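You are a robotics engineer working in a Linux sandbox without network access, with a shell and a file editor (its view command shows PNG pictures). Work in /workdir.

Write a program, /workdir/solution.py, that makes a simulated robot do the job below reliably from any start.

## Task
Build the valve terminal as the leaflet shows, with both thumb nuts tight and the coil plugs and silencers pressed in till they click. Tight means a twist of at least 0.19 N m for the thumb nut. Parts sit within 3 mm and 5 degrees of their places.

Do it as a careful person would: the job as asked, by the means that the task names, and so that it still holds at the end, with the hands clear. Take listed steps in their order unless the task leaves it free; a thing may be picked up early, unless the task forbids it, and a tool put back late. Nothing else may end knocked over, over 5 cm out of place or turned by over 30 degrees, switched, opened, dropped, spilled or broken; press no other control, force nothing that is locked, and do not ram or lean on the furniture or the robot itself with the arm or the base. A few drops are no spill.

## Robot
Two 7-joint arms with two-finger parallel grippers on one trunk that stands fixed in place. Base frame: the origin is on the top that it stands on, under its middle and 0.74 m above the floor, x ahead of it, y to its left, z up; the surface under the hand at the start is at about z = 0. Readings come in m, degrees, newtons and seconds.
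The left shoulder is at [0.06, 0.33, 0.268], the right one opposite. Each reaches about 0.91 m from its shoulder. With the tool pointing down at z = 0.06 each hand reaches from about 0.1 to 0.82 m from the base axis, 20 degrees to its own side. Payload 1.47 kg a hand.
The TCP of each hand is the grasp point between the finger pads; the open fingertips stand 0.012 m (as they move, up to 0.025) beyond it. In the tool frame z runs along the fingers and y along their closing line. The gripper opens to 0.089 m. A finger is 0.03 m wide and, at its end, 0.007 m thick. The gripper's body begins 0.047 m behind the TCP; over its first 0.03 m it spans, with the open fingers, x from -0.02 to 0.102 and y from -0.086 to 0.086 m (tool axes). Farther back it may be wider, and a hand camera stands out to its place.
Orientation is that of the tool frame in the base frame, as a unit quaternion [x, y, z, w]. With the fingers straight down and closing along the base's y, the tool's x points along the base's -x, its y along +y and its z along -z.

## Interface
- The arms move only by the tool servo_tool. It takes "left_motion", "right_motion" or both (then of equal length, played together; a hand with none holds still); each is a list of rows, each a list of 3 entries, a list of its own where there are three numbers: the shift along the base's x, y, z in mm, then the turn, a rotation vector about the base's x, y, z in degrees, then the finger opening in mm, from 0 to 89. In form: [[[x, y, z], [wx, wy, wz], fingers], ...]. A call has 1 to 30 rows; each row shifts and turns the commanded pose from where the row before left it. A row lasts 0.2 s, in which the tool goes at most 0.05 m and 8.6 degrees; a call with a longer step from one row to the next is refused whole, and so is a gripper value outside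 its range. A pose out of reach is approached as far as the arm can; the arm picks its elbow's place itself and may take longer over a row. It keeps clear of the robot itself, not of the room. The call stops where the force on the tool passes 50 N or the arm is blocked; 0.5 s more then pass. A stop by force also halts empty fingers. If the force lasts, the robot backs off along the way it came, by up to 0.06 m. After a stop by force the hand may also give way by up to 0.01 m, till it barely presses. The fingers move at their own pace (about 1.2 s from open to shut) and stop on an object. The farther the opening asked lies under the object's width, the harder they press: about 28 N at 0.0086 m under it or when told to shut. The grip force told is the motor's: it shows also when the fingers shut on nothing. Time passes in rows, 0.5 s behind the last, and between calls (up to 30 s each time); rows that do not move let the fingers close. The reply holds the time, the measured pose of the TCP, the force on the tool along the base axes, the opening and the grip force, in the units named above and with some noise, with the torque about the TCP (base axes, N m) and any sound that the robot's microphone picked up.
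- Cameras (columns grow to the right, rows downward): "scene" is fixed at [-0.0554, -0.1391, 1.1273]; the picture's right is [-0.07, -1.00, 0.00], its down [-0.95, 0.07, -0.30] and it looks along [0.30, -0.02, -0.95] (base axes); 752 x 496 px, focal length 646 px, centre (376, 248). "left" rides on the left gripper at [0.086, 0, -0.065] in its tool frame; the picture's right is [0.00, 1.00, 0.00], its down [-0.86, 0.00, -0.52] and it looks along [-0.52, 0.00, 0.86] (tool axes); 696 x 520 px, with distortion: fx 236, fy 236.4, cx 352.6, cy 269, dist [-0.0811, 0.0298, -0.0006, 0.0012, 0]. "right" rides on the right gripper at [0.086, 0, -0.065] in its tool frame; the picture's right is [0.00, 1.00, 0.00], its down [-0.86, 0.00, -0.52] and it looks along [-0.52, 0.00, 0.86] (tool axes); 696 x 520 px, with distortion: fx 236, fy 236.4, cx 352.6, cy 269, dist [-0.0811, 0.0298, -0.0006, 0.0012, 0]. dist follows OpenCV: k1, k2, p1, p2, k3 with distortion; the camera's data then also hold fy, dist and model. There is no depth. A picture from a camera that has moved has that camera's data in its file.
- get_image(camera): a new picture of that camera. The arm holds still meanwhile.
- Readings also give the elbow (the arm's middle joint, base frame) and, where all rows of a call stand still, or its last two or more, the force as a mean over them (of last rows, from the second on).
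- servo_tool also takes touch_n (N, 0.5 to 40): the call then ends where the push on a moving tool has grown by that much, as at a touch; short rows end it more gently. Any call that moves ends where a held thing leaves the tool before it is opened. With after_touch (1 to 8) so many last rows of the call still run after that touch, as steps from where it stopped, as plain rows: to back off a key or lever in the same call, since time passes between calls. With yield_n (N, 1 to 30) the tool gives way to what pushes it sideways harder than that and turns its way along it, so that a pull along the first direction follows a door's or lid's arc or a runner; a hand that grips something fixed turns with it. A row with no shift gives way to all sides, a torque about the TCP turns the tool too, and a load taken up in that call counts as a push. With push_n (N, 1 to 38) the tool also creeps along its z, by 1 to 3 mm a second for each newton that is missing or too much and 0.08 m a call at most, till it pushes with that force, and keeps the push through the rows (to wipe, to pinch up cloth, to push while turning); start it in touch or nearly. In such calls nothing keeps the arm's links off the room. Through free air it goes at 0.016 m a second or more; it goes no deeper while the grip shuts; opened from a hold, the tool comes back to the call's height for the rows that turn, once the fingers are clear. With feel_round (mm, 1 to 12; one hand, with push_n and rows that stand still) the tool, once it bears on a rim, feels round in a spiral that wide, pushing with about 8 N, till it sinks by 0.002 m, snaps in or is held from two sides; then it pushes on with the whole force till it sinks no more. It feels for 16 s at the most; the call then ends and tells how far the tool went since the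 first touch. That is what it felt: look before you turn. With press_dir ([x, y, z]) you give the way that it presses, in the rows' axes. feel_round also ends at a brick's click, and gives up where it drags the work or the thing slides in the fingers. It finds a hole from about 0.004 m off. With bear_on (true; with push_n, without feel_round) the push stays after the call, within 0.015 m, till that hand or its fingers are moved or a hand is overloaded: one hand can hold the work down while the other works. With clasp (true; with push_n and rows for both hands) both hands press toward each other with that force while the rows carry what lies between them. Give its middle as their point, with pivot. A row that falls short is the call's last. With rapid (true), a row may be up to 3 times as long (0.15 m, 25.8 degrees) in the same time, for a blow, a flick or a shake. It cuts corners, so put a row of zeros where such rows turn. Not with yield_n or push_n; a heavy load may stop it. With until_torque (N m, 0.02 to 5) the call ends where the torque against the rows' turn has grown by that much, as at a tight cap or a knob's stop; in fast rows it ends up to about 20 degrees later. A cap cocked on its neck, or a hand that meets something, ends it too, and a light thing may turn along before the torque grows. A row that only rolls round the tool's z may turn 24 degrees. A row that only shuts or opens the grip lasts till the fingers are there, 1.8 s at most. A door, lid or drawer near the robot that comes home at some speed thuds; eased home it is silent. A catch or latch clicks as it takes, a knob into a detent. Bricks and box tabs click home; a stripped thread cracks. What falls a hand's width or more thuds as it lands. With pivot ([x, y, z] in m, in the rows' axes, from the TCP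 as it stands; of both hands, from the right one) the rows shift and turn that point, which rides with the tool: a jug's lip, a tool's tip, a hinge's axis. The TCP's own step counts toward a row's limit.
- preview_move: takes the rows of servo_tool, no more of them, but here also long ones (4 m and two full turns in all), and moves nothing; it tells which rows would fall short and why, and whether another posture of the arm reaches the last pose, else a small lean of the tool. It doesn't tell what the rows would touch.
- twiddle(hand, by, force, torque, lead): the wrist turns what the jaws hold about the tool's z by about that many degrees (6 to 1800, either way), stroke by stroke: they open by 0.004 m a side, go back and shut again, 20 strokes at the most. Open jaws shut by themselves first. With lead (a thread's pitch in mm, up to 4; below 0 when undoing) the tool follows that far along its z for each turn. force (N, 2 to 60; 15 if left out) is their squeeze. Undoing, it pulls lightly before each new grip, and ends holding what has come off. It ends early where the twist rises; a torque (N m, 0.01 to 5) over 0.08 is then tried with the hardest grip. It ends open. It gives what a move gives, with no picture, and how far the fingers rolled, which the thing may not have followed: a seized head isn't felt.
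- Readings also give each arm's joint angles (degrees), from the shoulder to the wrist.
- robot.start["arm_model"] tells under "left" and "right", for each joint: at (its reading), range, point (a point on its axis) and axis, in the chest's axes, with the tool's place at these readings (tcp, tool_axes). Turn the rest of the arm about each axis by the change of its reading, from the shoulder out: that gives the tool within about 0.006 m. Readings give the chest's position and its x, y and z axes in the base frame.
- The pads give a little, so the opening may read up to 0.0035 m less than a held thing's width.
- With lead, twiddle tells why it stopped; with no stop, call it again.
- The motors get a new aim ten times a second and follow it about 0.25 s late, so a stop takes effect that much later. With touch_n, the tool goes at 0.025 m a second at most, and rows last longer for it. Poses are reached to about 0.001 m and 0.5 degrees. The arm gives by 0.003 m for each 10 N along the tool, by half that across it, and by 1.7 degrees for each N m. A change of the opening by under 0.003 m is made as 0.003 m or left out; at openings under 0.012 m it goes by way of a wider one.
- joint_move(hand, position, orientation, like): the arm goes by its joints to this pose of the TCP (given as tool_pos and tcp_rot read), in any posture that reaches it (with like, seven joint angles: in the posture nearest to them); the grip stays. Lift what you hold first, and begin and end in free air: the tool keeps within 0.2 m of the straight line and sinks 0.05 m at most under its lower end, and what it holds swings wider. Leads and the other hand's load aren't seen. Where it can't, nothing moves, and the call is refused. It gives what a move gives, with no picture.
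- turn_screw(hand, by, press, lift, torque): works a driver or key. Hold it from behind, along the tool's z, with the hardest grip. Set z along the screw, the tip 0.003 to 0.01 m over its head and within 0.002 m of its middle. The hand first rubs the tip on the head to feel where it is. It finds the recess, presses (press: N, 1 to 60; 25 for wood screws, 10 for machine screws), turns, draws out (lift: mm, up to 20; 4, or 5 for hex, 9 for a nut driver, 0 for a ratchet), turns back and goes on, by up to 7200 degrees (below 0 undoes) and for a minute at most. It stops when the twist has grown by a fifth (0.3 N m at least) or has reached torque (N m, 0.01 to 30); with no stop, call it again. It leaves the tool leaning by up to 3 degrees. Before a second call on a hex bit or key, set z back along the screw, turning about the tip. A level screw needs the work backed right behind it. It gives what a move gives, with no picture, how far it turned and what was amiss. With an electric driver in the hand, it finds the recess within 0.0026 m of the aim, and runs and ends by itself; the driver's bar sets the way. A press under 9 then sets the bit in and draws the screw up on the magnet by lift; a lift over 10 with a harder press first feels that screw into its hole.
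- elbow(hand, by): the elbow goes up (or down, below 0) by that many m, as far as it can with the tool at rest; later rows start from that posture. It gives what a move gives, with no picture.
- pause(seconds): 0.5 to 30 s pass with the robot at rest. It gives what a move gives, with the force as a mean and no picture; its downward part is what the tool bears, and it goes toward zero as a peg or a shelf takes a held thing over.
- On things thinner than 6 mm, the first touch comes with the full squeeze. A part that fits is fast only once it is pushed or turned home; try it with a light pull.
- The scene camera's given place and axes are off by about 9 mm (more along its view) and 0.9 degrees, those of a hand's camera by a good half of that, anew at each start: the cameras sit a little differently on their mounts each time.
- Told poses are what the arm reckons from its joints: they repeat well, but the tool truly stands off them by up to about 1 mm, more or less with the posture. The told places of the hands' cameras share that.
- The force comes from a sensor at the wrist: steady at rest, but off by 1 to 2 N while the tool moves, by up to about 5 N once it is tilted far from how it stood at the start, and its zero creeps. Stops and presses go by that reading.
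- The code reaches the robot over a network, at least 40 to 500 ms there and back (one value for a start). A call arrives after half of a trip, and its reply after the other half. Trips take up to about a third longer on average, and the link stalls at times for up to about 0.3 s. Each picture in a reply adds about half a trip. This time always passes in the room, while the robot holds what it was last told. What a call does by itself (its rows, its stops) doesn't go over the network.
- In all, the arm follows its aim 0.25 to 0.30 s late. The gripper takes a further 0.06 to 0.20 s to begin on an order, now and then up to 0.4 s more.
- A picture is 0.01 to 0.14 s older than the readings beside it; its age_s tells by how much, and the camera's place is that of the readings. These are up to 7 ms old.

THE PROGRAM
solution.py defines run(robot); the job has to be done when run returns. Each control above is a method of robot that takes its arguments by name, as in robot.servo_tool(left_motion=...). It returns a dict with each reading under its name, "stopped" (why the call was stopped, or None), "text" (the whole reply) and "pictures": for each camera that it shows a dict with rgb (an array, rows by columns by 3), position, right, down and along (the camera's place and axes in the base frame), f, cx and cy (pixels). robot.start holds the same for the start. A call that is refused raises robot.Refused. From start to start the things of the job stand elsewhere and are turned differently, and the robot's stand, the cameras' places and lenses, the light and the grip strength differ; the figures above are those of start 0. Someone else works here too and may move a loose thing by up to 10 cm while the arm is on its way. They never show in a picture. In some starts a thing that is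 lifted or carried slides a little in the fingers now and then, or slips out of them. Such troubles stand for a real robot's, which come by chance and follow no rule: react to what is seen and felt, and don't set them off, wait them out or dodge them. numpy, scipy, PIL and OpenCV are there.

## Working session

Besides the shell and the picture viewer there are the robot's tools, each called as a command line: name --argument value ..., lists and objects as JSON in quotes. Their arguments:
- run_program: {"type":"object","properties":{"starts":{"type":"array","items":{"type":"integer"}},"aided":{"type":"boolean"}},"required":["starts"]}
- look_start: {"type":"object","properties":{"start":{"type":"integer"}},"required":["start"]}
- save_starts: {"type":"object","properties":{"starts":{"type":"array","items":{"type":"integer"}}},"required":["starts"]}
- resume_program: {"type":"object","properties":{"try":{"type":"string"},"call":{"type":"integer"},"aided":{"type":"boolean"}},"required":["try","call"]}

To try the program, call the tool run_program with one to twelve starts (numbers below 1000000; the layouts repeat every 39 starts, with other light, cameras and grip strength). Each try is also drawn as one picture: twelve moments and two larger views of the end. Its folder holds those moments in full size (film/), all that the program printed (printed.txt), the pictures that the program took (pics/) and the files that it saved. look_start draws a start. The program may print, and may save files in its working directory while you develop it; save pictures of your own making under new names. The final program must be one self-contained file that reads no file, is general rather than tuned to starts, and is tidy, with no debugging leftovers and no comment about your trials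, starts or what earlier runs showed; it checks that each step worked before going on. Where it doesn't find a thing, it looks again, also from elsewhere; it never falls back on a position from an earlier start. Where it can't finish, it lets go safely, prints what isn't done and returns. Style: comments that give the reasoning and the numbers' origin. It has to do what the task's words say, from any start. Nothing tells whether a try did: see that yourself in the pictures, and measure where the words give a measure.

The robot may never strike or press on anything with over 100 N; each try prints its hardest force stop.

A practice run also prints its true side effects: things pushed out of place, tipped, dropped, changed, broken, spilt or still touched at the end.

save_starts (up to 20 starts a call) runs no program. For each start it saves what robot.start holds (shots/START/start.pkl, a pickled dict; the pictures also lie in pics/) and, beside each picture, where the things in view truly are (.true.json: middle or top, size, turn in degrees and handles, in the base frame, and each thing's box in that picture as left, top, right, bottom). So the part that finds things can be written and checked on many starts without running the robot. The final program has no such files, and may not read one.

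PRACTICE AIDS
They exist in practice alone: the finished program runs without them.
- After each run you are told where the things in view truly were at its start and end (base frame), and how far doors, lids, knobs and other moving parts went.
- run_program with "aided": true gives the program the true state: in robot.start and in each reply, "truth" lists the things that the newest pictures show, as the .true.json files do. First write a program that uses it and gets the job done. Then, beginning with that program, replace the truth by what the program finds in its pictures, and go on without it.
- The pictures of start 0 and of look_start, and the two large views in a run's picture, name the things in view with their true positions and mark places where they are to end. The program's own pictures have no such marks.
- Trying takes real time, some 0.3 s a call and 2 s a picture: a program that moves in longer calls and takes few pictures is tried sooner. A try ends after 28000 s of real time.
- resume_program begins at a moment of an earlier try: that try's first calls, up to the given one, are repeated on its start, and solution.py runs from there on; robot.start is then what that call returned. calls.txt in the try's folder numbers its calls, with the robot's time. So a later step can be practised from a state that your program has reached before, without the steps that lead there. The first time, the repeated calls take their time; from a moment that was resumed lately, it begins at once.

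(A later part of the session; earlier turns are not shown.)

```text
truly, at the start (base frame, m): solenoid valve middle [0.301, 0.28, 0.03], turned 109.0 degrees; solenoid valve middle [0.295, 0.441, 0.03], turned -89.0 degrees; solenoid valve middle [0.093, 0.172, 0.03], turned -2.0 degrees; solenoid valve middle [0.302, 0.371, 0.03], turned -76.0 degrees; blanking block middle [0.207, 0.401, 0.015], turned -155.0 degrees; clamp bar middle [0.239, 0.142, 0.005], turned -91.0 degrees; thumb nut middle [0.104, -0.001, 0.009], turned 83.0 degrees; thumb nut middle [0.227, -0.025, 0.009], turned -75.0 degrees; silencer middle [0.163, 0.147, 0.008], turned 101.0 degrees; silencer middle [0.352, -0.418, 0.008], turned -99.0 degrees; coil plug middle [0.216, -0.259, 0.009], turned 53.0 degrees; coil plug middle [0.39, -0.122, 0.009], turned -68.0 degrees; coil plug middle [0.098, -0.057, 0.009], turned 63.0 degrees; coil plug middle [0.157, -0.247, 0.009], turned 121.0 degrees; leaflet middle [0.566, 0.068, 0.133], turned -82.0 degrees; silencer holder middle [0.395, -0.22, 0.009], turned -90.0 degrees
truly, at the end (base frame, m): solenoid valve middle [0.3, 0.142, 0.06], turned -90.0 degrees; solenoid valve middle [0.3, 0.106, 0.06], turned -90.0 degrees; solenoid valve middle [0.3, 0.07, 0.06], turned -90.0 degrees; solenoid valve middle [0.3, -0.002, 0.06], turned -90.0 degrees; blanking block middle [0.3, 0.034, 0.045], turned -90.0 degrees; clamp bar middle [0.287, 0.071, 0.065], turned 90.0 degrees; thumb nut middle [0.288, -0.052, 0.078], turned -73.0 degrees; thumb nut middle [0.288, 0.192, 0.078], turned 119.0 degrees; silencer middle [0.318, 0.225, 0.057], turned -2.0 degrees; silencer middle [0.318, -0.085, 0.057], turned 4.0 degrees; coil plug middle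 [0.316, 0.106, 0.095], turned 0.0 degrees; coil plug middle [0.316, 0.142, 0.095], turned -179.0 degrees; coil plug middle [0.316, -0.002, 0.095], turned -1.0 degrees; coil plug middle [0.316, 0.07, 0.095], turned 1.0 degrees
fitting the blanking block in station 4: the blanking block is not between the fingers
fitting the blanking block in station 4: the hand did not get through (stopped in row 4 (left hand): the held thing left the tool)
fitting the clamp bar: the clamp bar stands 4.0 mm off its seat
fitting the clamp bar: the clamp bar stands 2.9 mm off its seat
real 2684 cpu 147 sim 1637 calls 758 pics 137 fitted 14

start 4: the program ran to its end; ended at 3882 s after 2105 calls; force stops 1, the hardest at 50 N; side effects: none; picture: runs/025_start4/film.png
truly, at the start (base frame, m): solenoid valve middle [0.152, 0.044, 0.03], turned 78.0 degrees; solenoid valve middle [0.208, 0.286, 0.03], turned 137.0 degrees; solenoid valve middle [0.176, 0.403, 0.03], turned -28.0 degrees; solenoid valve middle [0.442, 0.237, 0.03], turned 178.0 degrees; blanking block middle [0.31, 0.333, 0.015], turned 121.0 degrees; clamp bar middle [0.21, 0.05, 0.005], turned -89.0 degrees; thumb nut middle [0.236, -0.12, 0.009], turned -18.0 degrees; thumb nut middle [0.127, -0.141, 0.009], turned -137.0 degrees; silencer middle [0.184, -0.177, 0.008], turned -173.0 degrees; silencer middle [0.239, -0.001, 0.008], turned -90.0 degrees; coil plug middle [0.17, -0.246, 0.009], turned -120.0 degrees; coil plug middle [0.282, -0.298, 0.009], turned 13.0 degrees; coil plug middle [0.332, -0.431, 0.009], turned 82.0 degrees; coil plug middle [0.525, -0.357, 0.009], turned 175.0 degrees; leaflet middle [0.541, -0.067, 0.133], turned -90.0 degrees; silencer holder middle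 [0.395, -0.22, 0.009], turned -90.0 degrees
truly, at the end (base frame, m): solenoid valve middle [0.3, 0.142, 0.06], turned -90.0 degrees; solenoid valve middle [0.3, -0.002, 0.059], turned -90.0 degrees; solenoid valve middle [0.3, 0.07, 0.06], turned -90.0 degrees; solenoid valve middle [0.3, 0.106, 0.06], turned -90.0 degrees; blanking block middle [0.3, 0.034, 0.045], turned -90.0 degrees; clamp bar middle [0.289, 0.071, 0.065], turned 90.0 degrees; thumb nut middle [0.288, 0.192, 0.079], turned 63.0 degrees; thumb nut middle [0.288, -0.052, 0.078], turned -17.0 degrees; silencer middle [0.184, -0.177, 0.008], turned -173.0 degrees; silencer middle [0.236, -0.022, 0.008], turned -163.0 degrees; coil plug middle [0.347, -0.547, 0.009], turned -29.0 degrees; coil plug middle [0.316, 0.106, 0.096], turned 180.0 degrees; coil plug middle [0.316, 0.142, 0.096], turned -89.0 degrees; coil plug middle [0.316, 0.071, 0.096], turned 180.0 degrees
fitting the right thumb nut: the hand did not get through (stopped in row 5 (left hand): the held thing left the tool)
fitting the right thumb nut: the thumb nut lies otherwise than it seemed
fitting the right thumb nut: the thumb nut lies otherwise than it seemed
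fitting the right thumb nut: the thumb nut lies otherwise than it seemed
fitting the right thumb nut: the thumb nut is not between the fingers
fitting the right thumb nut: the thumb nut is not between the fingers
fitting the right thumb nut: the thumb nut lies otherwise than it seemed
fitting the right thumb nut: the thumb nut lies otherwise than it seemed
fitting the right thumb nut: the fingers did not close on the thumb nut as they should
fitting the right thumb nut: the thumb nut lies otherwise than it seemed
fitting the right thumb nut: the thumb nut lies otherwise than it seemed
fitting the coil plug in station 5: the arm was stopped on its way
fitting the coil plug in station 5: no coil plug is to be found
fitting the coil plug in station 5: no coil plug is to be found
fitting the coil plug in station 5: no coil plug is to be found
fitting the coil plug in station 5: no coil plug is to be found
fitting the coil plug in station 5: no coil plug is to be found
fitting the coil plug in station 5: no coil plug is to be found
fitting the coil plug in station 5: no coil plug is to be found
fitting the coil plug in station 5: no coil plug is to be found
fitting the coil plug in station 5: no coil plug is to be found
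fitting the coil plug in station 5: no coil plug is to be found
fitting the coil plug in station 5: no coil plug is to be found
fitting the coil plug in station 5: no coil plug is to be found
fitting the coil plug in station 5: no coil plug is to be found
fitting the coil plug in station 5: no coil plug is to be found
Stopped: fitting the coil plug in station 5 does not succeed. Not done: fitting the coil plug in station 5, pressing in the coil plug in station 5, fitting the left silencer, pressing in the left silencer, fitting the right silencer, pressing in the right silencer.
real 4793 cpu 408 sim 3882 calls 2105 pics 332 fitted 11

start 5: the program ran to its end; ended at 3284 s after 1592 calls; force stops 0; side effects: none; picture: runs/025_start5/film.png
truly, at the start (base frame, m): solenoid valve middle [0.171, -0.101, 0.03], turned 130.0 degrees; solenoid valve middle [0.249, 0.074, 0.03], turned -6.0 degrees; solenoid valve middle [0.066, -0.088, 0.03], turned -15.0 degrees; solenoid valve middle [0.32, 0.007, 0.03], turned -11.0 degrees; blanking block middle [0.088, 0.129, 0.015], turned -178.0 degrees; clamp bar middle [0.362, -0.178, 0.005], turned 93.0 degrees; thumb nut middle [0.346, -0.671, 0.009], turned -161.0 degrees; silencer middle [0.568, -0.495, 0.008], turned -11.0 degrees; silencer middle [0.393, -0.383, 0.008], turned -47.0 degrees; coil plug middle [0.07, -0.587, 0.009], turned 122.0 degrees; coil plug middle [0.319, -0.473, 0.009], turned -17.0 degrees; coil plug middle [0.197, -0.724, 0.009], turned -176.0 degrees; coil plug middle [0.189, -0.381, 0.009], turned -8.0 degrees; leaflet middle [0.576, -0.223, 0.133], turned -83.0 degrees
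truly, at the end (base frame, m): solenoid valve middle [0.3, -0.158, 0.06], turned -90.0 degrees; solenoid valve middle [0.3, -0.302, 0.06], turned -90.0 degrees; solenoid valve middle [0.3, -0.23, 0.06], turned -90.0 degrees; solenoid valve middle [0.3, -0.194, 0.06], turned -90.0 degrees; blanking block middle [0.3, -0.266, 0.045], turned -90.0 degrees; clamp bar middle [0.289, -0.23, 0.065], turned 90.0 degrees; thumb nut middle [0.288, -0.108, 0.078], turned 45.0 degrees; thumb nut middle [0.288, -0.352, 0.078], turned -178.0 degrees; silencer middle [0.742, -0.701, 0.004], turned -174.0 degrees; silencer middle [0.393, -0.383, 0.008], turned -47.0 degrees; coil plug middle [0.316, -0.23, 0.096], turned 0.0 degrees; coil plug middle [0.316, -0.193, 0.096], turned 1.0 degrees; coil plug middle [0.316, -0.158, 0.096], turned 90.0 degrees; coil plug middle [0.289, -0.205, 0.079], turned -128.0 degrees
fitting the blue valve in station 2: the hand did not get through (stopped in row 4 (left hand): the held thing left the tool)
fitting the right thumb nut: no free way for the arm
fitting the right thumb nut: the robot refuses the way
fitting the right thumb nut: the hand did not get through (out of reach)
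fitting the right thumb nut: the hand did not get through (stopped in row 3 (right hand): the held thing left the tool)
fitting the coil plug in station 3: the coil plug is not on its place
fitting the coil plug in station 5: no coil plug is to be found
fitting the coil plug in station 5: no coil plug is to be found
fitting the coil plug in station 5: no coil plug is to be found
fitting the coil plug in station 5: the arms find no place to look from
fitting the coil plug in station 5: no coil plug is to be found
fitting the coil plug in station 5: no coil plug is to be found
fitting the coil plug in station 5: no coil plug is to be found
fitting the coil plug in station 5: no coil plug is to be found
fitting the coil plug in station 5: no coil plug is to be found
fitting the coil plug in station 5: no coil plug is to be found
fitting the coil plug in station 5: the arms find no place to look from
Stopped: fitting the coil plug in station 5 does not succeed. Not done: fitting the coil plug in station 5, pressing in the coil plug in station 5, fitting the left silencer, pressing in the left silencer, fitting the right silencer, pressing in the right silencer.
real 4549 cpu 645 sim 3284 calls 1592 pics 282 fitted 11

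start 11: the program ran to its end; ended at 1401 s after 614 calls; force stops 0; side effects: none; picture: runs/025_start11/film.png
truly, at the start (base frame, m): solenoid valve middle [0.206, -0.021, 0.03], turned 11.0 degrees; solenoid valve middle [0.089, 0.094, 0.03], turned 97.0 degrees; solenoid valve middle [0.286, 0.41, 0.03], turned 138.0 degrees; solenoid valve middle [0.379, 0.401, 0.03], turned 123.0 degrees; blanking block middle [0.453, 0.406, 0.015], turned 157.0 degrees; clamp bar middle [0.277, 0.271, 0.005], turned -179.0 degrees; thumb nut middle [0.229, -0.092, 0.009], turned 149.0 degrees; thumb nut middle [0.091, -0.019, 0.009], turned 154.0 degrees; silencer middle [0.099, -0.241, 0.008], turned 152.0 degrees; silencer middle [0.396, -0.113, 0.008], turned -95.0 degrees; coil plug middle [0.332, -0.16, 0.009], turned 3.0 degrees; coil plug middle [0.317, -0.312, 0.009], turned 166.0 degrees; coil plug middle [0.392, 0.016, 0.009], turned -66.0 degrees; coil plug middle [0.342, -0.25, 0.009], turned 20.0 degrees; leaflet middle [0.56, 0.101, 0.133], turned -93.0 degrees; silencer holder middle [0.395, -0.22, 0.009], turned -90.0 degrees
truly, at the end (base frame, m): solenoid valve middle [0.3, 0.142, 0.06], turned -90.0 degrees; solenoid valve middle [0.3, 0.106, 0.06], turned -90.0 degrees; solenoid valve middle [0.3, 0.07, 0.06], turned -90.0 degrees; solenoid valve middle [0.3, -0.002, 0.059], turned -90.0 degrees; blanking block middle [0.3, 0.034, 0.045], turned 90.0 degrees; clamp bar middle [0.289, 0.071, 0.065], turned 90.0 degrees; thumb nut middle [0.288, 0.192, 0.078], turned 67.0 degrees; thumb nut middle [0.288, -0.052, 0.078], turned -80.0 degrees; silencer middle [0.318, 0.225, 0.057], turned -23.0 degrees; silencer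 middle [0.318, -0.085, 0.057], turned -120.0 degrees; coil plug middle [0.316, 0.07, 0.096], turned -180.0 degrees; coil plug middle [0.316, -0.002, 0.095], turned 0.0 degrees; coil plug middle [0.316, 0.142, 0.096], turned 0.0 degrees; coil plug middle [0.316, 0.106, 0.096], turned 0.0 degrees
real 2347 cpu 121 sim 1400 calls 614 pics 103 fitted 14

start 12: the program ran to its end; ended at 558 s after 231 calls; force stops 0; side effects: none; picture: runs/025_start12/film.png
truly, at the start (base frame, m): solenoid valve middle [0.229, 0.498, 0.03], turned 63.0 degrees; solenoid valve middle [0.219, 0.611, 0.03], turned 131.0 degrees; solenoid valve middle [0.439, 0.609, 0.03], turned 159.0 degrees; solenoid valve middle [0.34, 0.438, 0.03], turned 71.0 degrees; blanking block middle [0.465, 0.465, 0.015], turned 75.0 degrees; clamp bar middle [0.092, 0.14, 0.005], turned -153.0 degrees; thumb nut middle [0.321, -0.137, 0.009], turned 175.0 degrees; thumb nut middle [0.197, 0.029, 0.009], turned 157.0 degrees; silencer middle [0.124, -0.064, 0.008], turned -51.0 degrees; silencer middle [0.244, 0.138, 0.008], turned -91.0 degrees; coil plug middle [0.252, -0.085, 0.009], turned 106.0 degrees; coil plug middle [0.407, 0.113, 0.009], turned 159.0 degrees; coil plug middle [0.229, -0.206, 0.009], turned -107.0 degrees; coil plug middle [0.389, -0.036, 0.009], turned 165.0 degrees; leaflet middle [0.557, 0.189, 0.133], turned -90.0 degrees; silencer holder middle [0.395, -0.12, 0.009], turned -90.0 degrees
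truly, at the end (base frame, m): solenoid valve middle [0.3, 0.17, 0.06], turned -90.0 degrees; solenoid valve middle [0.3, 0.206, 0.06], turned -90.0 degrees; solenoid valve middle [0.3, 0.242, 0.06], turned -90.0 degrees; solenoid valve middle [0.3, 0.098, 0.06], turned -90.0 degrees; blanking block middle [0.3, 0.134, 0.045], turned -90.0 degrees; clamp bar middle [0.066, 0.178, 0.005], turned -158.0 degrees; thumb nut middle [0.321, -0.137, 0.009], turned 175.0 degrees; thumb nut middle [0.197, 0.029, 0.009], turned 157.0 degrees; silencer middle [0.124, -0.064, 0.008], turned -51.0 degrees; silencer middle [0.23, 0.128, 0.008], turned -179.0 degrees; coil plug middle [0.252, -0.085, 0.009], turned 106.0 degrees; coil plug middle [0.407, 0.113, 0.009], turned 159.0 degrees; coil plug middle [0.229, -0.206, 0.009], turned -107.0 degrees; coil plug middle [0.389, -0.036, 0.009], turned 165.0 degrees; sensor carton middle [0.245, -0.8, 0.009], turned -6.0 degrees
fitting the clamp bar: there is no way to get hold of the clamp bar
fitting the clamp bar: there is no way to get hold of the clamp bar
fitting the clamp bar: there is no way to get hold of the clamp bar
fitting the clamp bar: there is no way to get hold of the clamp bar
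fitting the clamp bar: there is no way to get hold of the clamp bar
fitting the clamp bar: there is no way to get hold of the clamp bar
fitting the clamp bar: there is no way to get hold of the clamp bar
fitting the clamp bar: there is no way to get hold of the clamp bar
fitting the clamp bar: there is no way to get hold of the clamp bar
fitting the clamp bar: there is no way to get hold of the clamp bar
fitting the clamp bar: there is no way to get hold of the clamp bar
fitting the clamp bar: there is no way to get hold of the clamp bar
fitting the clamp bar: there is no way to get hold of the clamp bar
fitting the clamp bar: there is no way to get hold of the clamp bar
Stopped: fitting the clamp bar does not succeed. Not done: fitting the clamp bar, fitting the left thumb nut, fitting the right thumb nut, tightening the right thumb nut, tightening the left thumb nut, retightening the right thumb nut, fitting the coil plug in station 1, pressing in the coil plug in station 1, fitting the coil plug in station 2, pressing in the coil plug in station 2, fitting the coil plug in station 3, pressing in the coil plug in station 3, fitting the coil plug in station 5, pressing in the coil plug in station 5, fitting the left silencer, pressing in the left silencer, fitting the right silencer, pressing in the right silencer.
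real 1345 cpu 220 sim 558 calls 231 pics 55 fitted 5

start 13: the program ran to its end; ended at 2410 s after 1096 calls; force stops 0; side effects: none; picture: runs/025_start13/film.png
truly, at the start (base frame, m): solenoid valve middle [0.488, 0.408, 0.03], turned -138.0 degrees; solenoid valve middle [0.091, 0.036, 0.03], turned -103.0 degrees; solenoid valve middle [0.416, 0.149, 0.03], turned -155.0 degrees; solenoid valve middle [0.18, 0.322, 0.03], turned 8.0 degrees; blanking block middle [0.247, 0.302, 0.015], turned 145.0 degrees; clamp bar middle [0.217, 0.087, 0.005], turned -99.0 degrees; thumb nut middle [0.381, -0.351, 0.009], turned 12.0 degrees; thumb nut middle [0.489, -0.217, 0.009], turned -62.0 degrees; silencer middle [0.257, -0.342, 0.008], turned -8.0 degrees; silencer middle [0.395, 0.001, 0.008], turned -16.0 degrees; coil plug middle [0.214, -0.26, 0.009], turned 107.0 degrees; coil plug middle [0.395, -0.088, 0.009], turned 83.0 degrees; coil plug middle [0.124, -0.023, 0.009], turned -75.0 degrees; coil plug middle [0.158, -0.281, 0.009], turned 53.0 degrees; leaflet middle [0.566, 0.041, 0.133], turned -86.0 degrees; silencer holder middle [0.395, -0.22, 0.009], turned -90.0 degrees
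truly, at the end (base frame, m): solenoid valve middle [0.3, 0.07, 0.06], turned -90.0 degrees; solenoid valve middle [0.3, 0.106, 0.06], turned -90.0 degrees; solenoid valve middle [0.3, 0.142, 0.059], turned -90.0 degrees; solenoid valve middle [0.3, -0.002, 0.06], turned -90.0 degrees; blanking block middle [0.3, 0.034, 0.045], turned -90.0 degrees; clamp bar middle [0.288, 0.071, 0.065], turned -90.0 degrees; thumb nut middle [0.288, -0.052, 0.079], turned 106.0 degrees; thumb nut middle [0.288, 0.192, 0.078], turned -87.0 degrees; silencer middle [0.318, 0.225, 0.057], turned -4.0 degrees; silencer middle [0.318, -0.085, 0.057], turned 96.0 degrees; coil plug middle [0.316, 0.142, 0.095], turned 0.0 degrees; coil plug middle [0.316, -0.002, 0.095], turned 177.0 degrees; coil plug middle [0.316, 0.106, 0.095], turned 1.0 degrees; coil plug middle [0.316, 0.07, 0.095], turned -1.0 degrees
fitting the clamp bar: the clamp bar does not go in
fitting the clamp bar: the clamp bar lies otherwise than it seemed
fitting the coil plug in station 1: the coil plug is not on its place
fitting the coil plug in station 1: the hand did not get through (stopped in row 2 (right hand): the force on the tool changed by as much as was asked)
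fitting the coil plug in station 1: the hand did not get through (stopped in row 2 (right hand): the force on the tool changed by as much as was asked)
fitting the coil plug in station 2: the robot refuses the way
fitting the coil plug in station 3: the hand did not get through (stopped in row 1 (left hand): the force on the tool changed by as much as was asked)
fitting the coil plug in station 3: the hand did not get through (stopped in row 1 (left hand): the force on the tool changed by as much as was asked)
fitting the coil plug in station 3: the hand did not get through (stopped in row 1 (left hand): the force on the tool changed by as much as was asked)
fitting the coil plug in station 3: the hand did not get through (stopped in row 1 (left hand): the force on the tool changed by as much as was asked)
fitting the coil plug in station 3: the hand did not get through (stopped in row 1 (left hand): the force on the tool changed by as much as was asked)
fitting the coil plug in station 3: the hand did not get through (stopped in row 1 (left hand): the force on the tool changed by as much as was asked)
fitting the coil plug in station 3: the hand did not get through (stopped in row 1 (left hand): the force on the tool changed by as much as was asked)
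fitting the coil plug in station 3: the hand did not get through (stopped in row 1 (left hand): the force on the tool changed by as much as was asked)
fitting the coil plug in station 3: the coil plug is not between the fingers
fitting the right silencer: the silencer lies otherwise than it seemed
real 3484 cpu 219 sim 2410 calls 1096 pics 204 fitted 14

start 15: the program ran to its end; ended at 979 s after 419 calls; force stops 1, the hardest at 51 N; side effects: none; picture: runs/025_start15/film.png
truly, at the start (base frame, m): solenoid valve middle [0.604, 0.446, 0.03], turned 90.0 degrees; solenoid valve middle [0.397, 0.514, 0.03], turned -130.0 degrees; solenoid valve middle [0.307, 0.389, 0.03], turned -102.0 degrees; solenoid valve middle [0.495, 0.363, 0.03], turned 13.0 degrees; blanking block middle [0.618, 0.352, 0.015], turned -168.0 degrees; clamp bar middle [0.304, 0.263, 0.005], turned -138.0 degrees; thumb nut middle [0.013, -0.218, 0.009], turned 68.0 degrees; thumb nut middle [0.085, 0.131, 0.009], turned 167.0 degrees; silencer middle [-0.029, 0.214, 0.008], turned 91.0 degrees; silencer middle [0.348, -0.171, 0.008], turned -55.0 degrees; coil plug middle [0.157, 0.064, 0.009], turned 136.0 degrees; coil plug middle [0.269, -0.142, 0.009], turned 179.0 degrees; coil plug middle [0.132, -0.021, 0.009], turned -125.0 degrees; coil plug middle [0.152, -0.159, 0.009], turned 2.0 degrees; leaflet middle [0.502, 0.035, 0.133], turned -135.0 degrees; silencer holder middle [0.194, -0.081, 0.009], turned -135.0 degrees
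truly, at the end (base frame, m): solenoid valve middle [0.383, 0.242, 0.06], turned -135.0 degrees; solenoid valve middle [0.357, 0.216, 0.06], turned -135.0 degrees; solenoid valve middle [0.332, 0.19, 0.06], turned -135.0 degrees; solenoid valve middle [0.281, 0.14, 0.06], turned -135.0 degrees; blanking block middle [0.307, 0.165, 0.045], turned -134.0 degrees; clamp bar middle [0.324, 0.2, 0.065], turned -135.0 degrees; thumb nut middle [-0.018, -0.227, 0.01], turned 46.0 degrees; thumb nut middle [0.41, 0.286, 0.081], turned 120.0 degrees; silencer middle [-0.029, 0.214, 0.008], turned 91.0 degrees; silencer middle [0.348, -0.171, 0.008], turned -55.0 degrees; coil plug middle [0.157, 0.064, 0.009], turned 136.0 degrees; coil plug middle [0.269, -0.142, 0.009], turned 179.0 degrees; coil plug middle [0.132, -0.021, 0.009], turned -125.0 degrees; coil plug middle [0.152, -0.159, 0.009], turned 2.0 degrees; silencer holder middle [0.194, -0.081, 0.009], turned -135.0 degrees
making room: the clamp bar lies otherwise than it seemed
fitting the clamp bar: the clamp bar is no longer there
fitting the clamp bar: the clamp bar lies otherwise than it seemed
fitting the clamp bar: the clamp bar is not between the fingers
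fitting the left thumb nut: the thumb nut is not on its place
fitting the left thumb nut: no free way for the arm
fitting the left thumb nut: the fingers did not close on the thumb nut as they should
fitting the left thumb nut: the thumb nut lies otherwise than it seemed
fitting the left thumb nut: the thumb nut lies otherwise than it seemed
fitting the left thumb nut: the thumb nut is not between the fingers
fitting the left thumb nut: no free way for the arm
fitting the left thumb nut: no free way for the arm
fitting the left thumb nut: the thumb nut lies otherwise than it seemed
fitting the left thumb nut: no free way for the arm
fitting the left thumb nut: no free way for the arm
fitting the left thumb nut: the thumb nut is not between the fingers
fitting the left thumb nut: the thumb nut lies otherwise than it seemed
fitting the left thumb nut: the thumb nut is not between the fingers
fitting the left thumb nut: the thumb nut is not between the fingers
Stopped: fitting the left thumb nut does not succeed. Not done: fitting the left thumb nut, fitting the right thumb nut, tightening the right thumb nut, tightening the left thumb nut, retightening the right thumb nut, fitting the coil plug in station 1, pressing in the coil plug in station 1, fitting the coil plug in station 2, pressing in the coil plug in station 2, fitting the coil plug in station 3, pressing in the coil plug in station 3, fitting the coil plug in station 5, pressing in the coil plug in station 5, fitting the left silencer, pressing in the left silencer, fitting the right silencer, pressing in the right silencer.
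real 1979 cpu 323 sim 979 calls 419 pics 91 fitted 6

start 17: the program ran to its end; ended at 3089 s after 1301 calls; force stops 0; side effects: none; picture: runs/025_start17/film.png
truly, at the start (base frame, m): solenoid valve middle [0.437, 0.531, 0.03], turned -153.0 degrees; solenoid valve middle [0.201, 0.202, 0.03], turned -92.0 degrees; solenoid valve middle [0.316, 0.292, 0.03], turned 106.0 degrees; solenoid valve middle [0.173, 0.276, 0.03], turned -85.0 degrees; blanking block middle [0.37, 0.43, 0.015], turned -173.0 degrees; clamp bar middle [0.178, -0.003, 0.005], turned -111.0 degrees; thumb nut middle [0.18, -0.17, 0.009], turned 35.0 degrees; thumb nut middle [0.291, -0.435, 0.009], turned 26.0 degrees; silencer middle [0.379, -0.021, 0.008], turned 118.0 degrees; silencer middle [0.295, -0.233, 0.008], turned 133.0 degrees; coil plug middle [0.084, -0.226, 0.009], turned -24.0 degrees; coil plug middle [0.389, -0.131, 0.009], turned 74.0 degrees; coil plug middle [0.287, -0.157, 0.009], turned -11.0 degrees; coil plug middle [0.162, -0.373, 0.009], turned -113.0 degrees; silencer holder middle [0.395, -0.22, 0.009], turned -90.0 degrees; leaflet middle [0.566, 0.154, 0.133], turned -99.0 degrees
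truly, at the end (base frame, m): solenoid valve middle [0.3, 0.07, 0.06], turned -90.0 degrees; solenoid valve middle [0.3, 0.106, 0.06], turned -90.0 degrees; solenoid valve middle [0.3, 0.142, 0.06], turned -91.0 degrees; solenoid valve middle [0.3, -0.001, 0.059], turned -90.0 degrees; blanking block middle [0.3, 0.034, 0.045], turned -90.0 degrees; clamp bar middle [0.288, 0.07, 0.065], turned -90.0 degrees; thumb nut middle [0.288, 0.192, 0.078], turned 34.0 degrees; thumb nut middle [0.288, -0.052, 0.078], turned -76.0 degrees; silencer middle [0.379, -0.021, 0.008], turned 118.0 degrees; silencer middle [0.295, -0.233, 0.008], turned 133.0 degrees; coil plug middle [0.317, 0.001, 0.1], turned 88.0 degrees; coil plug middle [0.316, 0.106, 0.096], turned -179.0 degrees; coil plug middle [0.316, 0.142, 0.096], turned 179.0 degrees; coil plug middle [0.316, 0.07, 0.095], turned -180.0 degrees
retightening the right thumb nut: it does not get tight
fitting the coil plug in station 3: the coil plug is not on its place
fitting the coil plug in station 3: the robot refuses the way
fitting the coil plug in station 3: the hand did not get through (stopped in row 2 (right hand): the force on the tool changed by as much as was asked)
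fitting the coil plug in station 5: the coil plug is not on its place
fitting the coil plug in station 5: no coil plug is to be found
fitting the coil plug in station 5: no coil plug is to be found
fitting the coil plug in station 5: the coil plug is no longer there
fitting the coil plug in station 5: the coil plug is no longer there
fitting the coil plug in station 5: no coil plug is to be found
fitting the coil plug in station 5: no coil plug is to be found
fitting the coil plug in station 5: no coil plug is to be found
fitting the coil plug in station 5: the coil plug is no longer there
fitting the coil plug in station 5: no coil plug is to be found
Stopped: fitting the coil plug in station 5 does not succeed. Not done: fitting the coil plug in station 5, pressing in the coil plug in station 5, fitting the left silencer, pressing in the left silencer, fitting the right silencer, pressing in the right silencer.
real 4124 cpu 287 sim 3089 calls 1301 pics 229 fitted 11

start 18: the program ran to its end; ended at 2123 s after 873 calls; force stops 0; side effects: none; picture: runs/025_start18/film.png
truly, at the start (base frame, m): solenoid valve middle [0.227, 0.327, 0.03], turned 9.0 degrees; solenoid valve middle [0.241, 0.513, 0.03], turned 25.0 degrees; solenoid valve middle [0.371, 0.316, 0.03], turned -7.0 degrees; solenoid valve middle [0.362, 0.565, 0.03], turned -91.0 degrees; blanking block middle [0.274, 0.409, 0.015], turned -21.0 degrees; clamp bar middle [0.21, 0.15, 0.005], turned -89.0 degrees; thumb nut middle [0.521, -0.184, 0.009], turned -86.0 degrees; thumb nut middle [0.367, -0.299, 0.009], turned 16.0 degrees; silencer middle [0.357, -0.189, 0.008], turned 9.0 degrees; silencer middle [0.304, -0.105, 0.008], turned -149.0 degrees; coil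 plug middle [0.357, 0.114, 0.009], turned 89.0 degrees; coil plug middle [0.073, -0.068, 0.009], turned -147.0 degrees; coil plug middle [0.211, -0.192, 0.009], turned -25.0 degrees; coil plug middle [0.108, 0.131, 0.009], turned 82.0 degrees; silencer holder middle [0.395, -0.12, 0.009], turned -90.0 degrees; leaflet middle [0.548, 0.254, 0.133], turned -75.0 degrees
truly, at the end (base frame, m): solenoid valve middle [0.3, 0.242, 0.06], turned -90.0 degrees; solenoid valve middle [0.3, 0.098, 0.059], turned -90.0 degrees; solenoid valve middle [0.3, 0.17, 0.06], turned -90.0 degrees; solenoid valve middle [0.3, 0.206, 0.06], turned -90.0 degrees; blanking block middle [0.3, 0.134, 0.045], turned 90.0 degrees; clamp bar middle [0.288, 0.169, 0.065], turned 90.0 degrees; thumb nut middle [0.288, 0.292, 0.078], turned -57.0 degrees; thumb nut middle [0.288, 0.048, 0.078], turned -42.0 degrees; silencer middle [0.318, 0.015, 0.057], turned 86.0 degrees; silencer middle [0.318, 0.325, 0.057], turned 75.0 degrees; coil plug middle [0.316, 0.242, 0.096], turned -93.0 degrees; coil plug middle [0.316, 0.098, 0.095], turned -91.0 degrees; coil plug middle [0.316, 0.206, 0.096], turned 1.0 degrees; coil plug middle [0.316, 0.17, 0.095], turned 0.0 degrees; sensor carton middle [0.245, -0.8, 0.009], turned -6.0 degrees
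fitting the white valve in station 3: the hand did not get through (stopped in row 6 (right hand): the force on the tool changed by as much as was asked)
fitting the white valve in station 3: the hand did not get through (stopped in row 6 (right hand): the force on the tool changed by as much as was asked)
fitting the blanking block in station 4: the blanking block is not between the fingers
fitting the left silencer: the silencer is not on its place
real 3174 cpu 208 sim 2122 calls 873 pics 148 fitted 14
```

```bash
cd /workdir && wc -l src/*.py && cat src/00_head.py src/10_shapes.py src/20_parts.py
```

```text
    90 src/00_head.py
   200 src/10_shapes.py
    59 src/20_parts.py
   138 src/30_robot.py
   146 src/40_vision.py
   116 src/45_evidence.py
   243 src/50_motion.py
    99 src/55_grasps.py
   191 src/60_plans.py
    83 src/65_manifold.py
    59 src/68_reading.py
   199 src/70_lookout.py
   177 src/80_handling.py
   285 src/90_job.py
  2085 total
"""Builds the valve terminal of the leaflet with two arms and their hand cameras.

Lengths are millimetres, angles degrees, forces newtons; a pose is a 4 x 4 matrix.
"""
import contextlib
import copy
import functools
import itertools
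from collections import Counter, namedtuple

import cv2
import numpy as np
from scipy.optimize import least_squares
from scipy.spatial.transform import Rotation

X, Y, Z = np.eye(3)


class Setback(Exception):
    """A step did not work out; the caller may look again and try anew."""


# ---------------------------------------------------------------- poses

def shift(x=0.0, y=0.0, z=0.0):
    pose = np.eye(4)
    pose[:3, 3] = x, y, z
    return pose


def turn(vector):
    """The rotation about a vector by as many degrees as it is long."""
    pose = np.eye(4)
    pose[:3, :3] = cv2.Rodrigues(np.radians(np.asarray(vector, float)))[0]
    return pose


def frame(x, y, z, origin):
    """The pose with these axes, made exactly square."""
    u, _, v = np.linalg.svd(np.column_stack([x, y, z]))
    pose = shift(*origin)
    pose[:3, :3] = u @ v
    return pose


def inverse(pose):
    back = np.eye(4)
    back[:3, :3] = pose[:3, :3].T
    back[:3, 3] = -pose[:3, 3] @ pose[:3, :3]
    return back


def apply(pose, points):
    """Points (n x 3) moved by one pose, or by each of a stack of poses."""
    points = np.asarray(points, float)
    if points.ndim == 1:
        return pose[..., :3, :3] @ points + pose[..., :3, 3]
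    return points @ np.swapaxes(pose[..., :3, :3], -1, -2) + pose[..., None, :3, 3]


def difference(start, end):
    """The shift and the rotation vector, in base axes, from one pose to another."""
    spin = Rotation.from_matrix(end[..., :3, :3] @ np.swapaxes(start[..., :3, :3], -1, -2))
    return np.concatenate([end[..., :3, 3] - start[..., :3, 3], spin.as_rotvec(degrees=True)], -1)


def moved(pose, step):
    """The pose after a step as difference() gives it."""
    result = turn(step[3:]) @ pose
    result[:3, 3] = pose[:3, 3] + step[:3]
    return result


def raised(pose, height):
    return shift(z=height) @ pose


def length(vectors):
    return np.linalg.norm(vectors, axis=-1)


def unit(vectors):
    return vectors / np.maximum(length(vectors), 1e-9)[..., None]


def heading(pose):
    """The angle of a pose's x axis about the vertical."""
    return np.degrees(np.arctan2(pose[1, 0], pose[0, 0]))


# ---------------------------------------------------------------- colours and shapes

# Each material as the hand cameras show it, measured against the table so that light and camera drop out.
# Shade and glare change how bright and how saturated it looks, but not its hue. The columns are:
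# hue, its scatter; log brightness and saturation in deep shade, and in glare; the saturation's scatter.
PALETTE = {"table": (39, 0.013, -0.60, 0.18, 0.22, 0.12, 0.020), "light": (39, 0.020, -0.80, 0.14, 0.50, -0.01, 0.035),
           "dark": (40, 0.025, -1.40, 0.13, 0.00, 0.00, 0.050), "black": (30, 0.040, -1.80, 0.14, -0.70, 0.00, 0.065),
           "brass": (42, 0.040, -1.00, 0.62, 0.50, 0.34, 0.120), "brown": (29, 0.020, -1.00, 0.68, -0.35, 0.48, 0.075),
           "orange": (23, 0.022, -1.20, 0.86, -0.05, 0.70, 0.130), "red": (-3, 0.060, -1.40, 1.10, -0.05, 0.85, 0.270),
           "blue": (-140, 0.040, -1.30, 0.60, -0.10, 0.65, 0.230), "glint": (55, 0.050, 0.25, 0.20, 0.70, 0.05, 0.150)}

# A box, or an upright rod, with rounded edges. Without a colour it only hides things and is in the way.
Solid = namedtuple("Solid", "is_rod centre half colour rounding")


def box(xs, ys, zs, colour=None, rounding=0.0):
    low, high = np.sort([xs, ys, zs]).T.astype(float)
    return Solid(False, (low + high) / 2, (high - low) / 2, colour, rounding)


def rod(x, y, radius, zs, colour=None, rounding=0.0):
    return box((x - radius, x + radius), (y - radius, y + radius), zs, colour, rounding)._replace(is_rod=True)


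def spheres_in(solid, radius):
    """Spheres (x, y, z, r) of at most this radius that fill a solid."""
    radius = min(radius, solid.half.min())
    reach = solid.half - radius
    lines = [np.linspace(-a, a, int(np.ceil(2 * a / (1.4 * radius) - 1e-6)) + 1) for a in reach]
    centres = np.array(list(itertools.product(*lines)))
    if solid.is_rod:
        centres[:, :2] *= np.minimum(1, reach[0] / np.maximum(length(centres[:, :2]), 1e-9))[:, None]
    return np.column_stack([centres + solid.centre, np.full(len(centres), radius)])


def carry(pose, spheres):
    """Spheres moved by one pose or by each of a stack of poses."""
    centres = apply(pose, spheres[:, :3])
    return np.concatenate([centres, np.broadcast_to(spheres[:, 3:], centres.shape[:-1] + (1,))], -1)


class Obstacles:
    """Posed solids, kept in arrays for distances and lines of sight."""

    def __init__(self, posed):
        posed = list(posed)
        self.into = np.array([inverse(pose @ shift(*s.centre)) for pose, s in posed]).reshape(-1, 4, 4)
        self.centre = np.array([apply(pose, s.centre) for pose, s in posed]).reshape(-1, 3)
        self.half = np.array([s.half for _, s in posed]).reshape(-1, 3)
        self.is_rod = np.array([s.is_rod for _, s in posed], bool)
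        self.extent = np.einsum("mji,mj->mi", np.abs(self.into[:, :3, :3]), self.half)

    def clearance(self, spheres, most=40.0):
        """For each set of spheres (... x n x 4), its least distance from any solid, capped at most."""
        flat = spheres.reshape(-1, 4)
        least = np.full(len(flat), most)
        low, high = flat[:, :3] - flat[:, 3:] - most, flat[:, :3] + flat[:, 3:] + most
        near = ((self.centre + self.extent > low.min(0)) & (self.centre - self.extent < high.max(0))).all(1)
        for k in np.flatnonzero(near):
            rows = np.flatnonzero(((high > self.centre[k] - self.extent[k])
                                   & (low < self.centre[k] + self.extent[k])).all(1))
            local = np.abs(apply(self.into[k], flat[rows, :3]))
            if self.is_rod[k]:
                local = np.column_stack([length(local[:, :2]), local[:, 2]])
            beyond = local - self.half[k, 3 - local.shape[1]:]
            distance = length(np.maximum(beyond, 0)) + np.minimum(beyond.max(1), 0) - flat[rows, 3]
            least[rows] = np.minimum(least[rows], distance)
        return least.reshape(spheres.shape[:-1]).min(-1)

    def cast(self, eye, rays, grown=0.0, owners=-1):
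        """How far each ray from the eye goes till it meets a solid (taken larger by grown) other than its owner, and which."""
        depth, struck = np.full(len(rays), np.inf), np.full(len(rays), -1)
        to_centre, radius = self.centre - eye, length(self.half + abs(grown))
        least = np.sqrt(np.maximum((to_centre ** 2).sum(1) - radius ** 2, 0)) - 1e9 * (length(to_centre) < radius)
        near = to_centre @ rays.T > least[:, None]
        for k in np.flatnonzero(near.any(1) & (self.half + grown > 0).all(1)):
            rows = np.flatnonzero(near[k] & (owners != k))
            start, half = apply(self.into[k], eye), self.half[k] + grown
            way = self.into[k, :3, :3] @ rays[rows].T + 1e-12
            first, second = (-half - start)[:, None] / way, (half - start)[:, None] / way
            enter, leave = np.minimum(first, second).max(0), np.maximum(first, second).min(0)
            if self.is_rod[k]:
                square = (way[:2] ** 2).sum(0)
                middle = -(start[:2] @ way[:2]) / square
                root = np.sqrt(np.maximum(middle ** 2 - (start[:2] @ start[:2] - half[0] ** 2) / square, 0))
                enter, leave = np.maximum(enter, middle - root), np.minimum(leave, middle + root)
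            nearer = (enter < leave) & (leave > 0) & (enter < depth[rows])
            depth[rows[nearer]], struck[rows[nearer]] = enter[nearer], k
        return depth, struck

    def hide(self, eye, points, grown=0.0, owners=-1):
        """Which points lie behind a solid, seen from the eye."""
        return self.cast(eye, unit(points - eye), grown, owners)[0] < length(points - eye) - 0.3


def steps_along(half, spacing):
    """Even steps from -half to half, none at the very ends."""
    count = max(1, round(2 * half / spacing)) if half > 0 else 0
    return (np.arange(count) + 0.5) * 2 * half / max(count, 1) - half


def lattice(count):
    """Points spread evenly, and in no rows, over the square from -1 to 1."""
    order = np.arange(max(1, round(count))) + 0.5
    return 2 * np.column_stack([order / len(order), order * 0.618034 % 1]) - 1


def spoke(angle):
    return np.array([np.cos(angle), np.sin(angle), 0.0])


def edge_samples(solid, spacing):
    """Rows of a point on an edge and the normals of the two faces that meet there."""
    centre, half = solid.centre, solid.half
    clear = half - solid.rounding - 0.8  # the blur rounds off corners
    if solid.is_rod:  # its side counts as many narrow faces, so that two of their edges outline it
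        radius, facet = half[0], np.pi / 24
        rims = [np.r_[centre + radius * spoke(a) + end * half[2] * Z, spoke(a), end * Z]
                for end in (-1, 1) for a in steps_along(np.pi, spacing / radius)]
        return rims + [np.r_[centre + radius * spoke(a) + t * Z, spoke(a - facet), spoke(a + facet)]
                       for a in steps_along(np.pi, 2 * facet) for t in steps_along(clear[2], spacing)]
    return [np.r_[centre + half * (first * a + second * b) + t * c, first * a, second * b]
            for a, b, c in ((X, Y, Z), (Y, Z, X), (Z, X, Y)) for first, second in itertools.product((-1, 1), repeat=2)
            for t in steps_along(clear @ c, spacing)]


def face_samples(solid, patch):
    """Rows of a point on a face and the face's normal times the area, about one patch, that the point stands for."""
    centre, half = solid.centre, solid.half
    if solid.is_rod:
        radius, side, end = half[0], 4 * np.pi * half[0] * half[2], np.pi * half[0] ** 2
        round_it, on_it = lattice(side / patch), lattice(end / patch)
        rows = [np.r_[centre + radius * spoke(np.pi * v) + u * half[2] * Z, spoke(np.pi * v) * side / len(round_it)]
                for u, v in round_it]
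        return rows + [np.r_[centre + radius * np.sqrt((u + 1) / 2) * spoke(np.pi * v) + way * half[2] * Z,
                             way * Z * end / len(on_it)] for way in (-1, 1) for u, v in on_it]
    rows = []
    for a, b, c in ((X, Y, Z), (Y, Z, X), (Z, X, Y)):
        area = 4 * (half @ a) * (half @ b)
        points = lattice(area / patch)
        rows += [np.r_[centre + half * (u * a + v * b + way * c), way * c * area / len(points)]
                 for way in (-1, 1) for u, v in points]
    return rows


BEARINGS = np.array([np.sqrt(1 - u * u) * spoke(np.pi * v) + u * Z for u, v in lattice(120)])  # all round a sphere


class Shape:
    """A rigid thing made of solids, with points along its edges and over its faces for matching pictures."""

    def __init__(self, name, solids, spacing=1.0):
        self.name, self.solids = name, solids
        low = np.min([s.centre - s.half for s in solids], 0)
        high = np.max([s.centre + s.half for s in solids], 0)
        self.bounds = box(*zip(low, high))
        self.middle = self.bounds.centre
        self.own = Obstacles((np.eye(4), s) for s in solids)
        painted = [(index, solid) for index, solid in enumerate(solids) if solid.colour]

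        edges = np.array([np.append(row, index) for index, solid in painted for row in edge_samples(solid, spacing)])
        self.edge_points, self.edge_sides = edges[:, :3], edges[:, 3:9].reshape(-1, 2, 3)
        self.edge_solid = edges[:, 9].astype(int)
        is_corner = (self.edge_sides[:, 0] * self.edge_sides[:, 1]).sum(1) < 0.5
        self.edge_rounding = np.array([solid.rounding for solid in solids])[self.edge_solid] * is_corner

        patch = sum(8 * solid.half @ np.roll(solid.half, 1) for _, solid in painted) / 450  # about that many points in all
        faces = [(row, list(PALETTE).index(solid.colour)) for _, solid in painted for row in face_samples(solid, patch)]
        rows, self.face_colours = map(np.array, zip(*faces))
        self.face_points, self.face_areas = rows[:, :3], rows[:, 3:]

    def around(self, point, radius):
        """The same shape with only its edges near a point, which becomes its middle."""
        near, keep = copy.copy(self), length(self.edge_points - point) < radius
        for name in ("edge_points", "edge_sides", "edge_solid", "edge_rounding"):
            setattr(near, name, getattr(self, name)[keep])
        near.middle = point
        return near

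    def _unhidden(self):
        lifted = self.face_points + 0.2 * unit(self.face_areas)
        return np.array([~self.own.hide(self.middle + 2000 * way, lifted) | (self.face_areas @ way < 0) for way in BEARINGS])

    def facing(self, eyes):
        """For some eyes in the shape's frame: each face point's area times the eye's height over its face; 0 if hidden."""
        over = eyes @ self.face_areas.T - (self.face_points * self.face_areas).sum(1)
        return over.clip(0) * self._unhidden[((eyes - self.middle) @ BEARINGS.T).argmax(1)]

    def outline(self, eye):
        """The visible outline of each solid from an eye in the shape's frame: points, outward ways, solids."""
        facing = (self.edge_sides @ eye - np.einsum("nsi,ni->ns", self.edge_sides, self.edge_points)) > 0
        rows = np.flatnonzero(facing[:, 0] != facing[:, 1])
        points, sides = self.edge_points[rows], self.edge_sides[rows]
        outward = unit(np.cross(np.cross(sides[:, 0], sides[:, 1]), points - eye))
        outward *= np.sign((outward * sides.sum(1)).sum(1))[:, None]
        points = points + self.edge_rounding[rows, None] * (outward - sides.sum(1))
        seen = ~np.any([self.own.hide(eye, points + aside * outward - unit(points - eye), -0.05, self.edge_solid[rows])
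                        for aside in (-0.3, 0.7)], 0)
        return points[seen], outward[seen], self.edge_solid[rows][seen], np.cross(sides[:, 0], sides[:, 1])[seen]
# ---------------------------------------------------------------- the kit, as measured in close pictures

# The manifold's frame: origin on the table under its middle, x from station 1 to 5, y to the back.
DECK = 30.0
STATIONS = [-72.0, -36.0, 0.0, 36.0, 72.0]
STUDS = [(-121.8, -11.9), (121.8, -11.9)]
PORTS = [(-155.0, 18.0), (155.0, 18.0)]
SLEEVE_TOP, STUD_TOP, PORT_TOP = 59.0, 81.0, 46.4

GASKETS = Shape("gaskets", [box((x - 10.3, x + 10.3), (-26.3, 26.3), (DECK, DECK + 0.15), "black") for x in STATIONS], spacing=2.0)
MANIFOLD = Shape("manifold", [
    box((-188.2, 188.2), (-45, 45), (0, 5), "dark", 0.6),
    box((-170, 170), (-34, 34), (5, DECK), "light", 1.6),
    *GASKETS.solids,
    *[rod(x, y, 2.5, (DECK, DECK + 6)) for x in STATIONS for y in (-19.5, 19.5)],
    *[rod(x, y, 5.0, (DECK, SLEEVE_TOP)) for x, y in STUDS],
    *[rod(x, y, 3.0, (SLEEVE_TOP, STUD_TOP)) for x, y in STUDS],
    *[rod(x, y, 8.0, (DECK, PORT_TOP - 4)) for x, y in PORTS],
    *[rod(x, y, 8.0, (PORT_TOP - 4, PORT_TOP), "blue", 0.5) for x, y in PORTS],
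    *[box((x - 1, x + 11), (-53, -33), (10, 24)) for x in STATIONS]], spacing=2.0)

# Each part's frame stands as the part does when fitted, with the origin under its middle.
COIL_Y, COIL_TOP, SPIGOT_TOP = 16.0, 52.0, 59.2


def valve(name, colour):
    return Shape(name, [
        box((-10.9, 10.9), (-26.8, 26.8), (0, 30), colour, 0.8),
        box((-10.7, 10.7), (COIL_Y - 10.7, COIL_Y + 10.7), (30, COIL_TOP), "black", 1.5),
        box((-4.3, 4.3), (COIL_Y - 4.3, COIL_Y + 4.3), (COIL_TOP, SPIGOT_TOP), "brass", 1.0)])


WHITE_VALVE, BLUE_VALVE = valve("white valve", "light"), valve("blue valve", "blue")
BLOCK = Shape("blanking block", [box((-10.9, 10.9), (-26.8, 26.8), (0, 30), "black", 0.8)])
BAR = Shape("clamp bar", [box((-132.8, 132.8), (-6.9, 6.9), (0, 10), "red", 0.5),
                          *[rod(x, 0, 3.6, (10, 10.1), "red") for x, _ in STUDS]], spacing=1.5)
NUT = Shape("thumb nut", [rod(0, 0, 12.3, (5.2, 17), "brass", 0.5), rod(0, 0, 7, (0, 5.2), "brass"),
                          rod(0, 0, 3, (17, 17.1), "black"), rod(0, 0, 3, (-0.1, 0), "black")])
PLUG = Shape("coil plug", [box((-8.85, 8.85), (-8.85, 8.85), (0, 21.9), "orange", 0.6), rod(0, 0, 5.2, (21.9, 27), "black", 0.8)])
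STEM = 13.7
SILENCER = Shape("silencer", [rod(0, 0, 2.9, (0, STEM), "light", 0.8), rod(0, 0, 8.4, (STEM, 20.4), "light", 0.3),
                              rod(0, 0, 7.7, (20.4, 35), "brown", 0.3), rod(0, 0, 7.2, (35, 49.5), "brown", 1.5)])
HOLDER = Shape("silencer holder", [box((-45, 45), (-16, 16), (0, 18), "dark", 0.5)], spacing=1.5)
SKYLINE = box((-83, 83), (-27, 27), (0, 109))  # the room on the manifold that the valves with their plugs come to take


def leaflet(pose, grown=0.0):
    """The leaflet, which stands like a tent with a floor, as posed solids."""
    sheet = box((-210 - grown, 210 + grown), (-grown, 1 + 3 * grown), (0, 282 + grown))
    floor = box((-210 - grown, 210 + grown), (-99.5, 99.5), (0, 1))
    return [(pose, floor)] + [(pose @ turn(side * Z) @ shift(y=-99.5) @ turn(-20 * X), sheet) for side in (0, 180)]


# The work place round the manifold: the table's top, the wall behind it, and the side tables with what stands on them.
TABLE = box((-615, 615), (-380, 415), (-30, 0), "table")
SURROUNDINGS = [box((-1500, 1500), (415, 700), (0, 1500)),
                box((-1500, -650), (-600, 415), (0, 300)), box((650, 1500), (-600, 415), (0, 300))]
# The leaflet stands like a tent about 260 behind the manifold, turned by up to 15 degrees; till it is found, this is kept free.
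LEAFLET_ZONE = [(shift(y=100) @ turn(-20 * X), box((-370, 370), (0, 40), (0, 285))), (np.eye(4), box((-370, 370), (200, 415), (0, 268)))]
```

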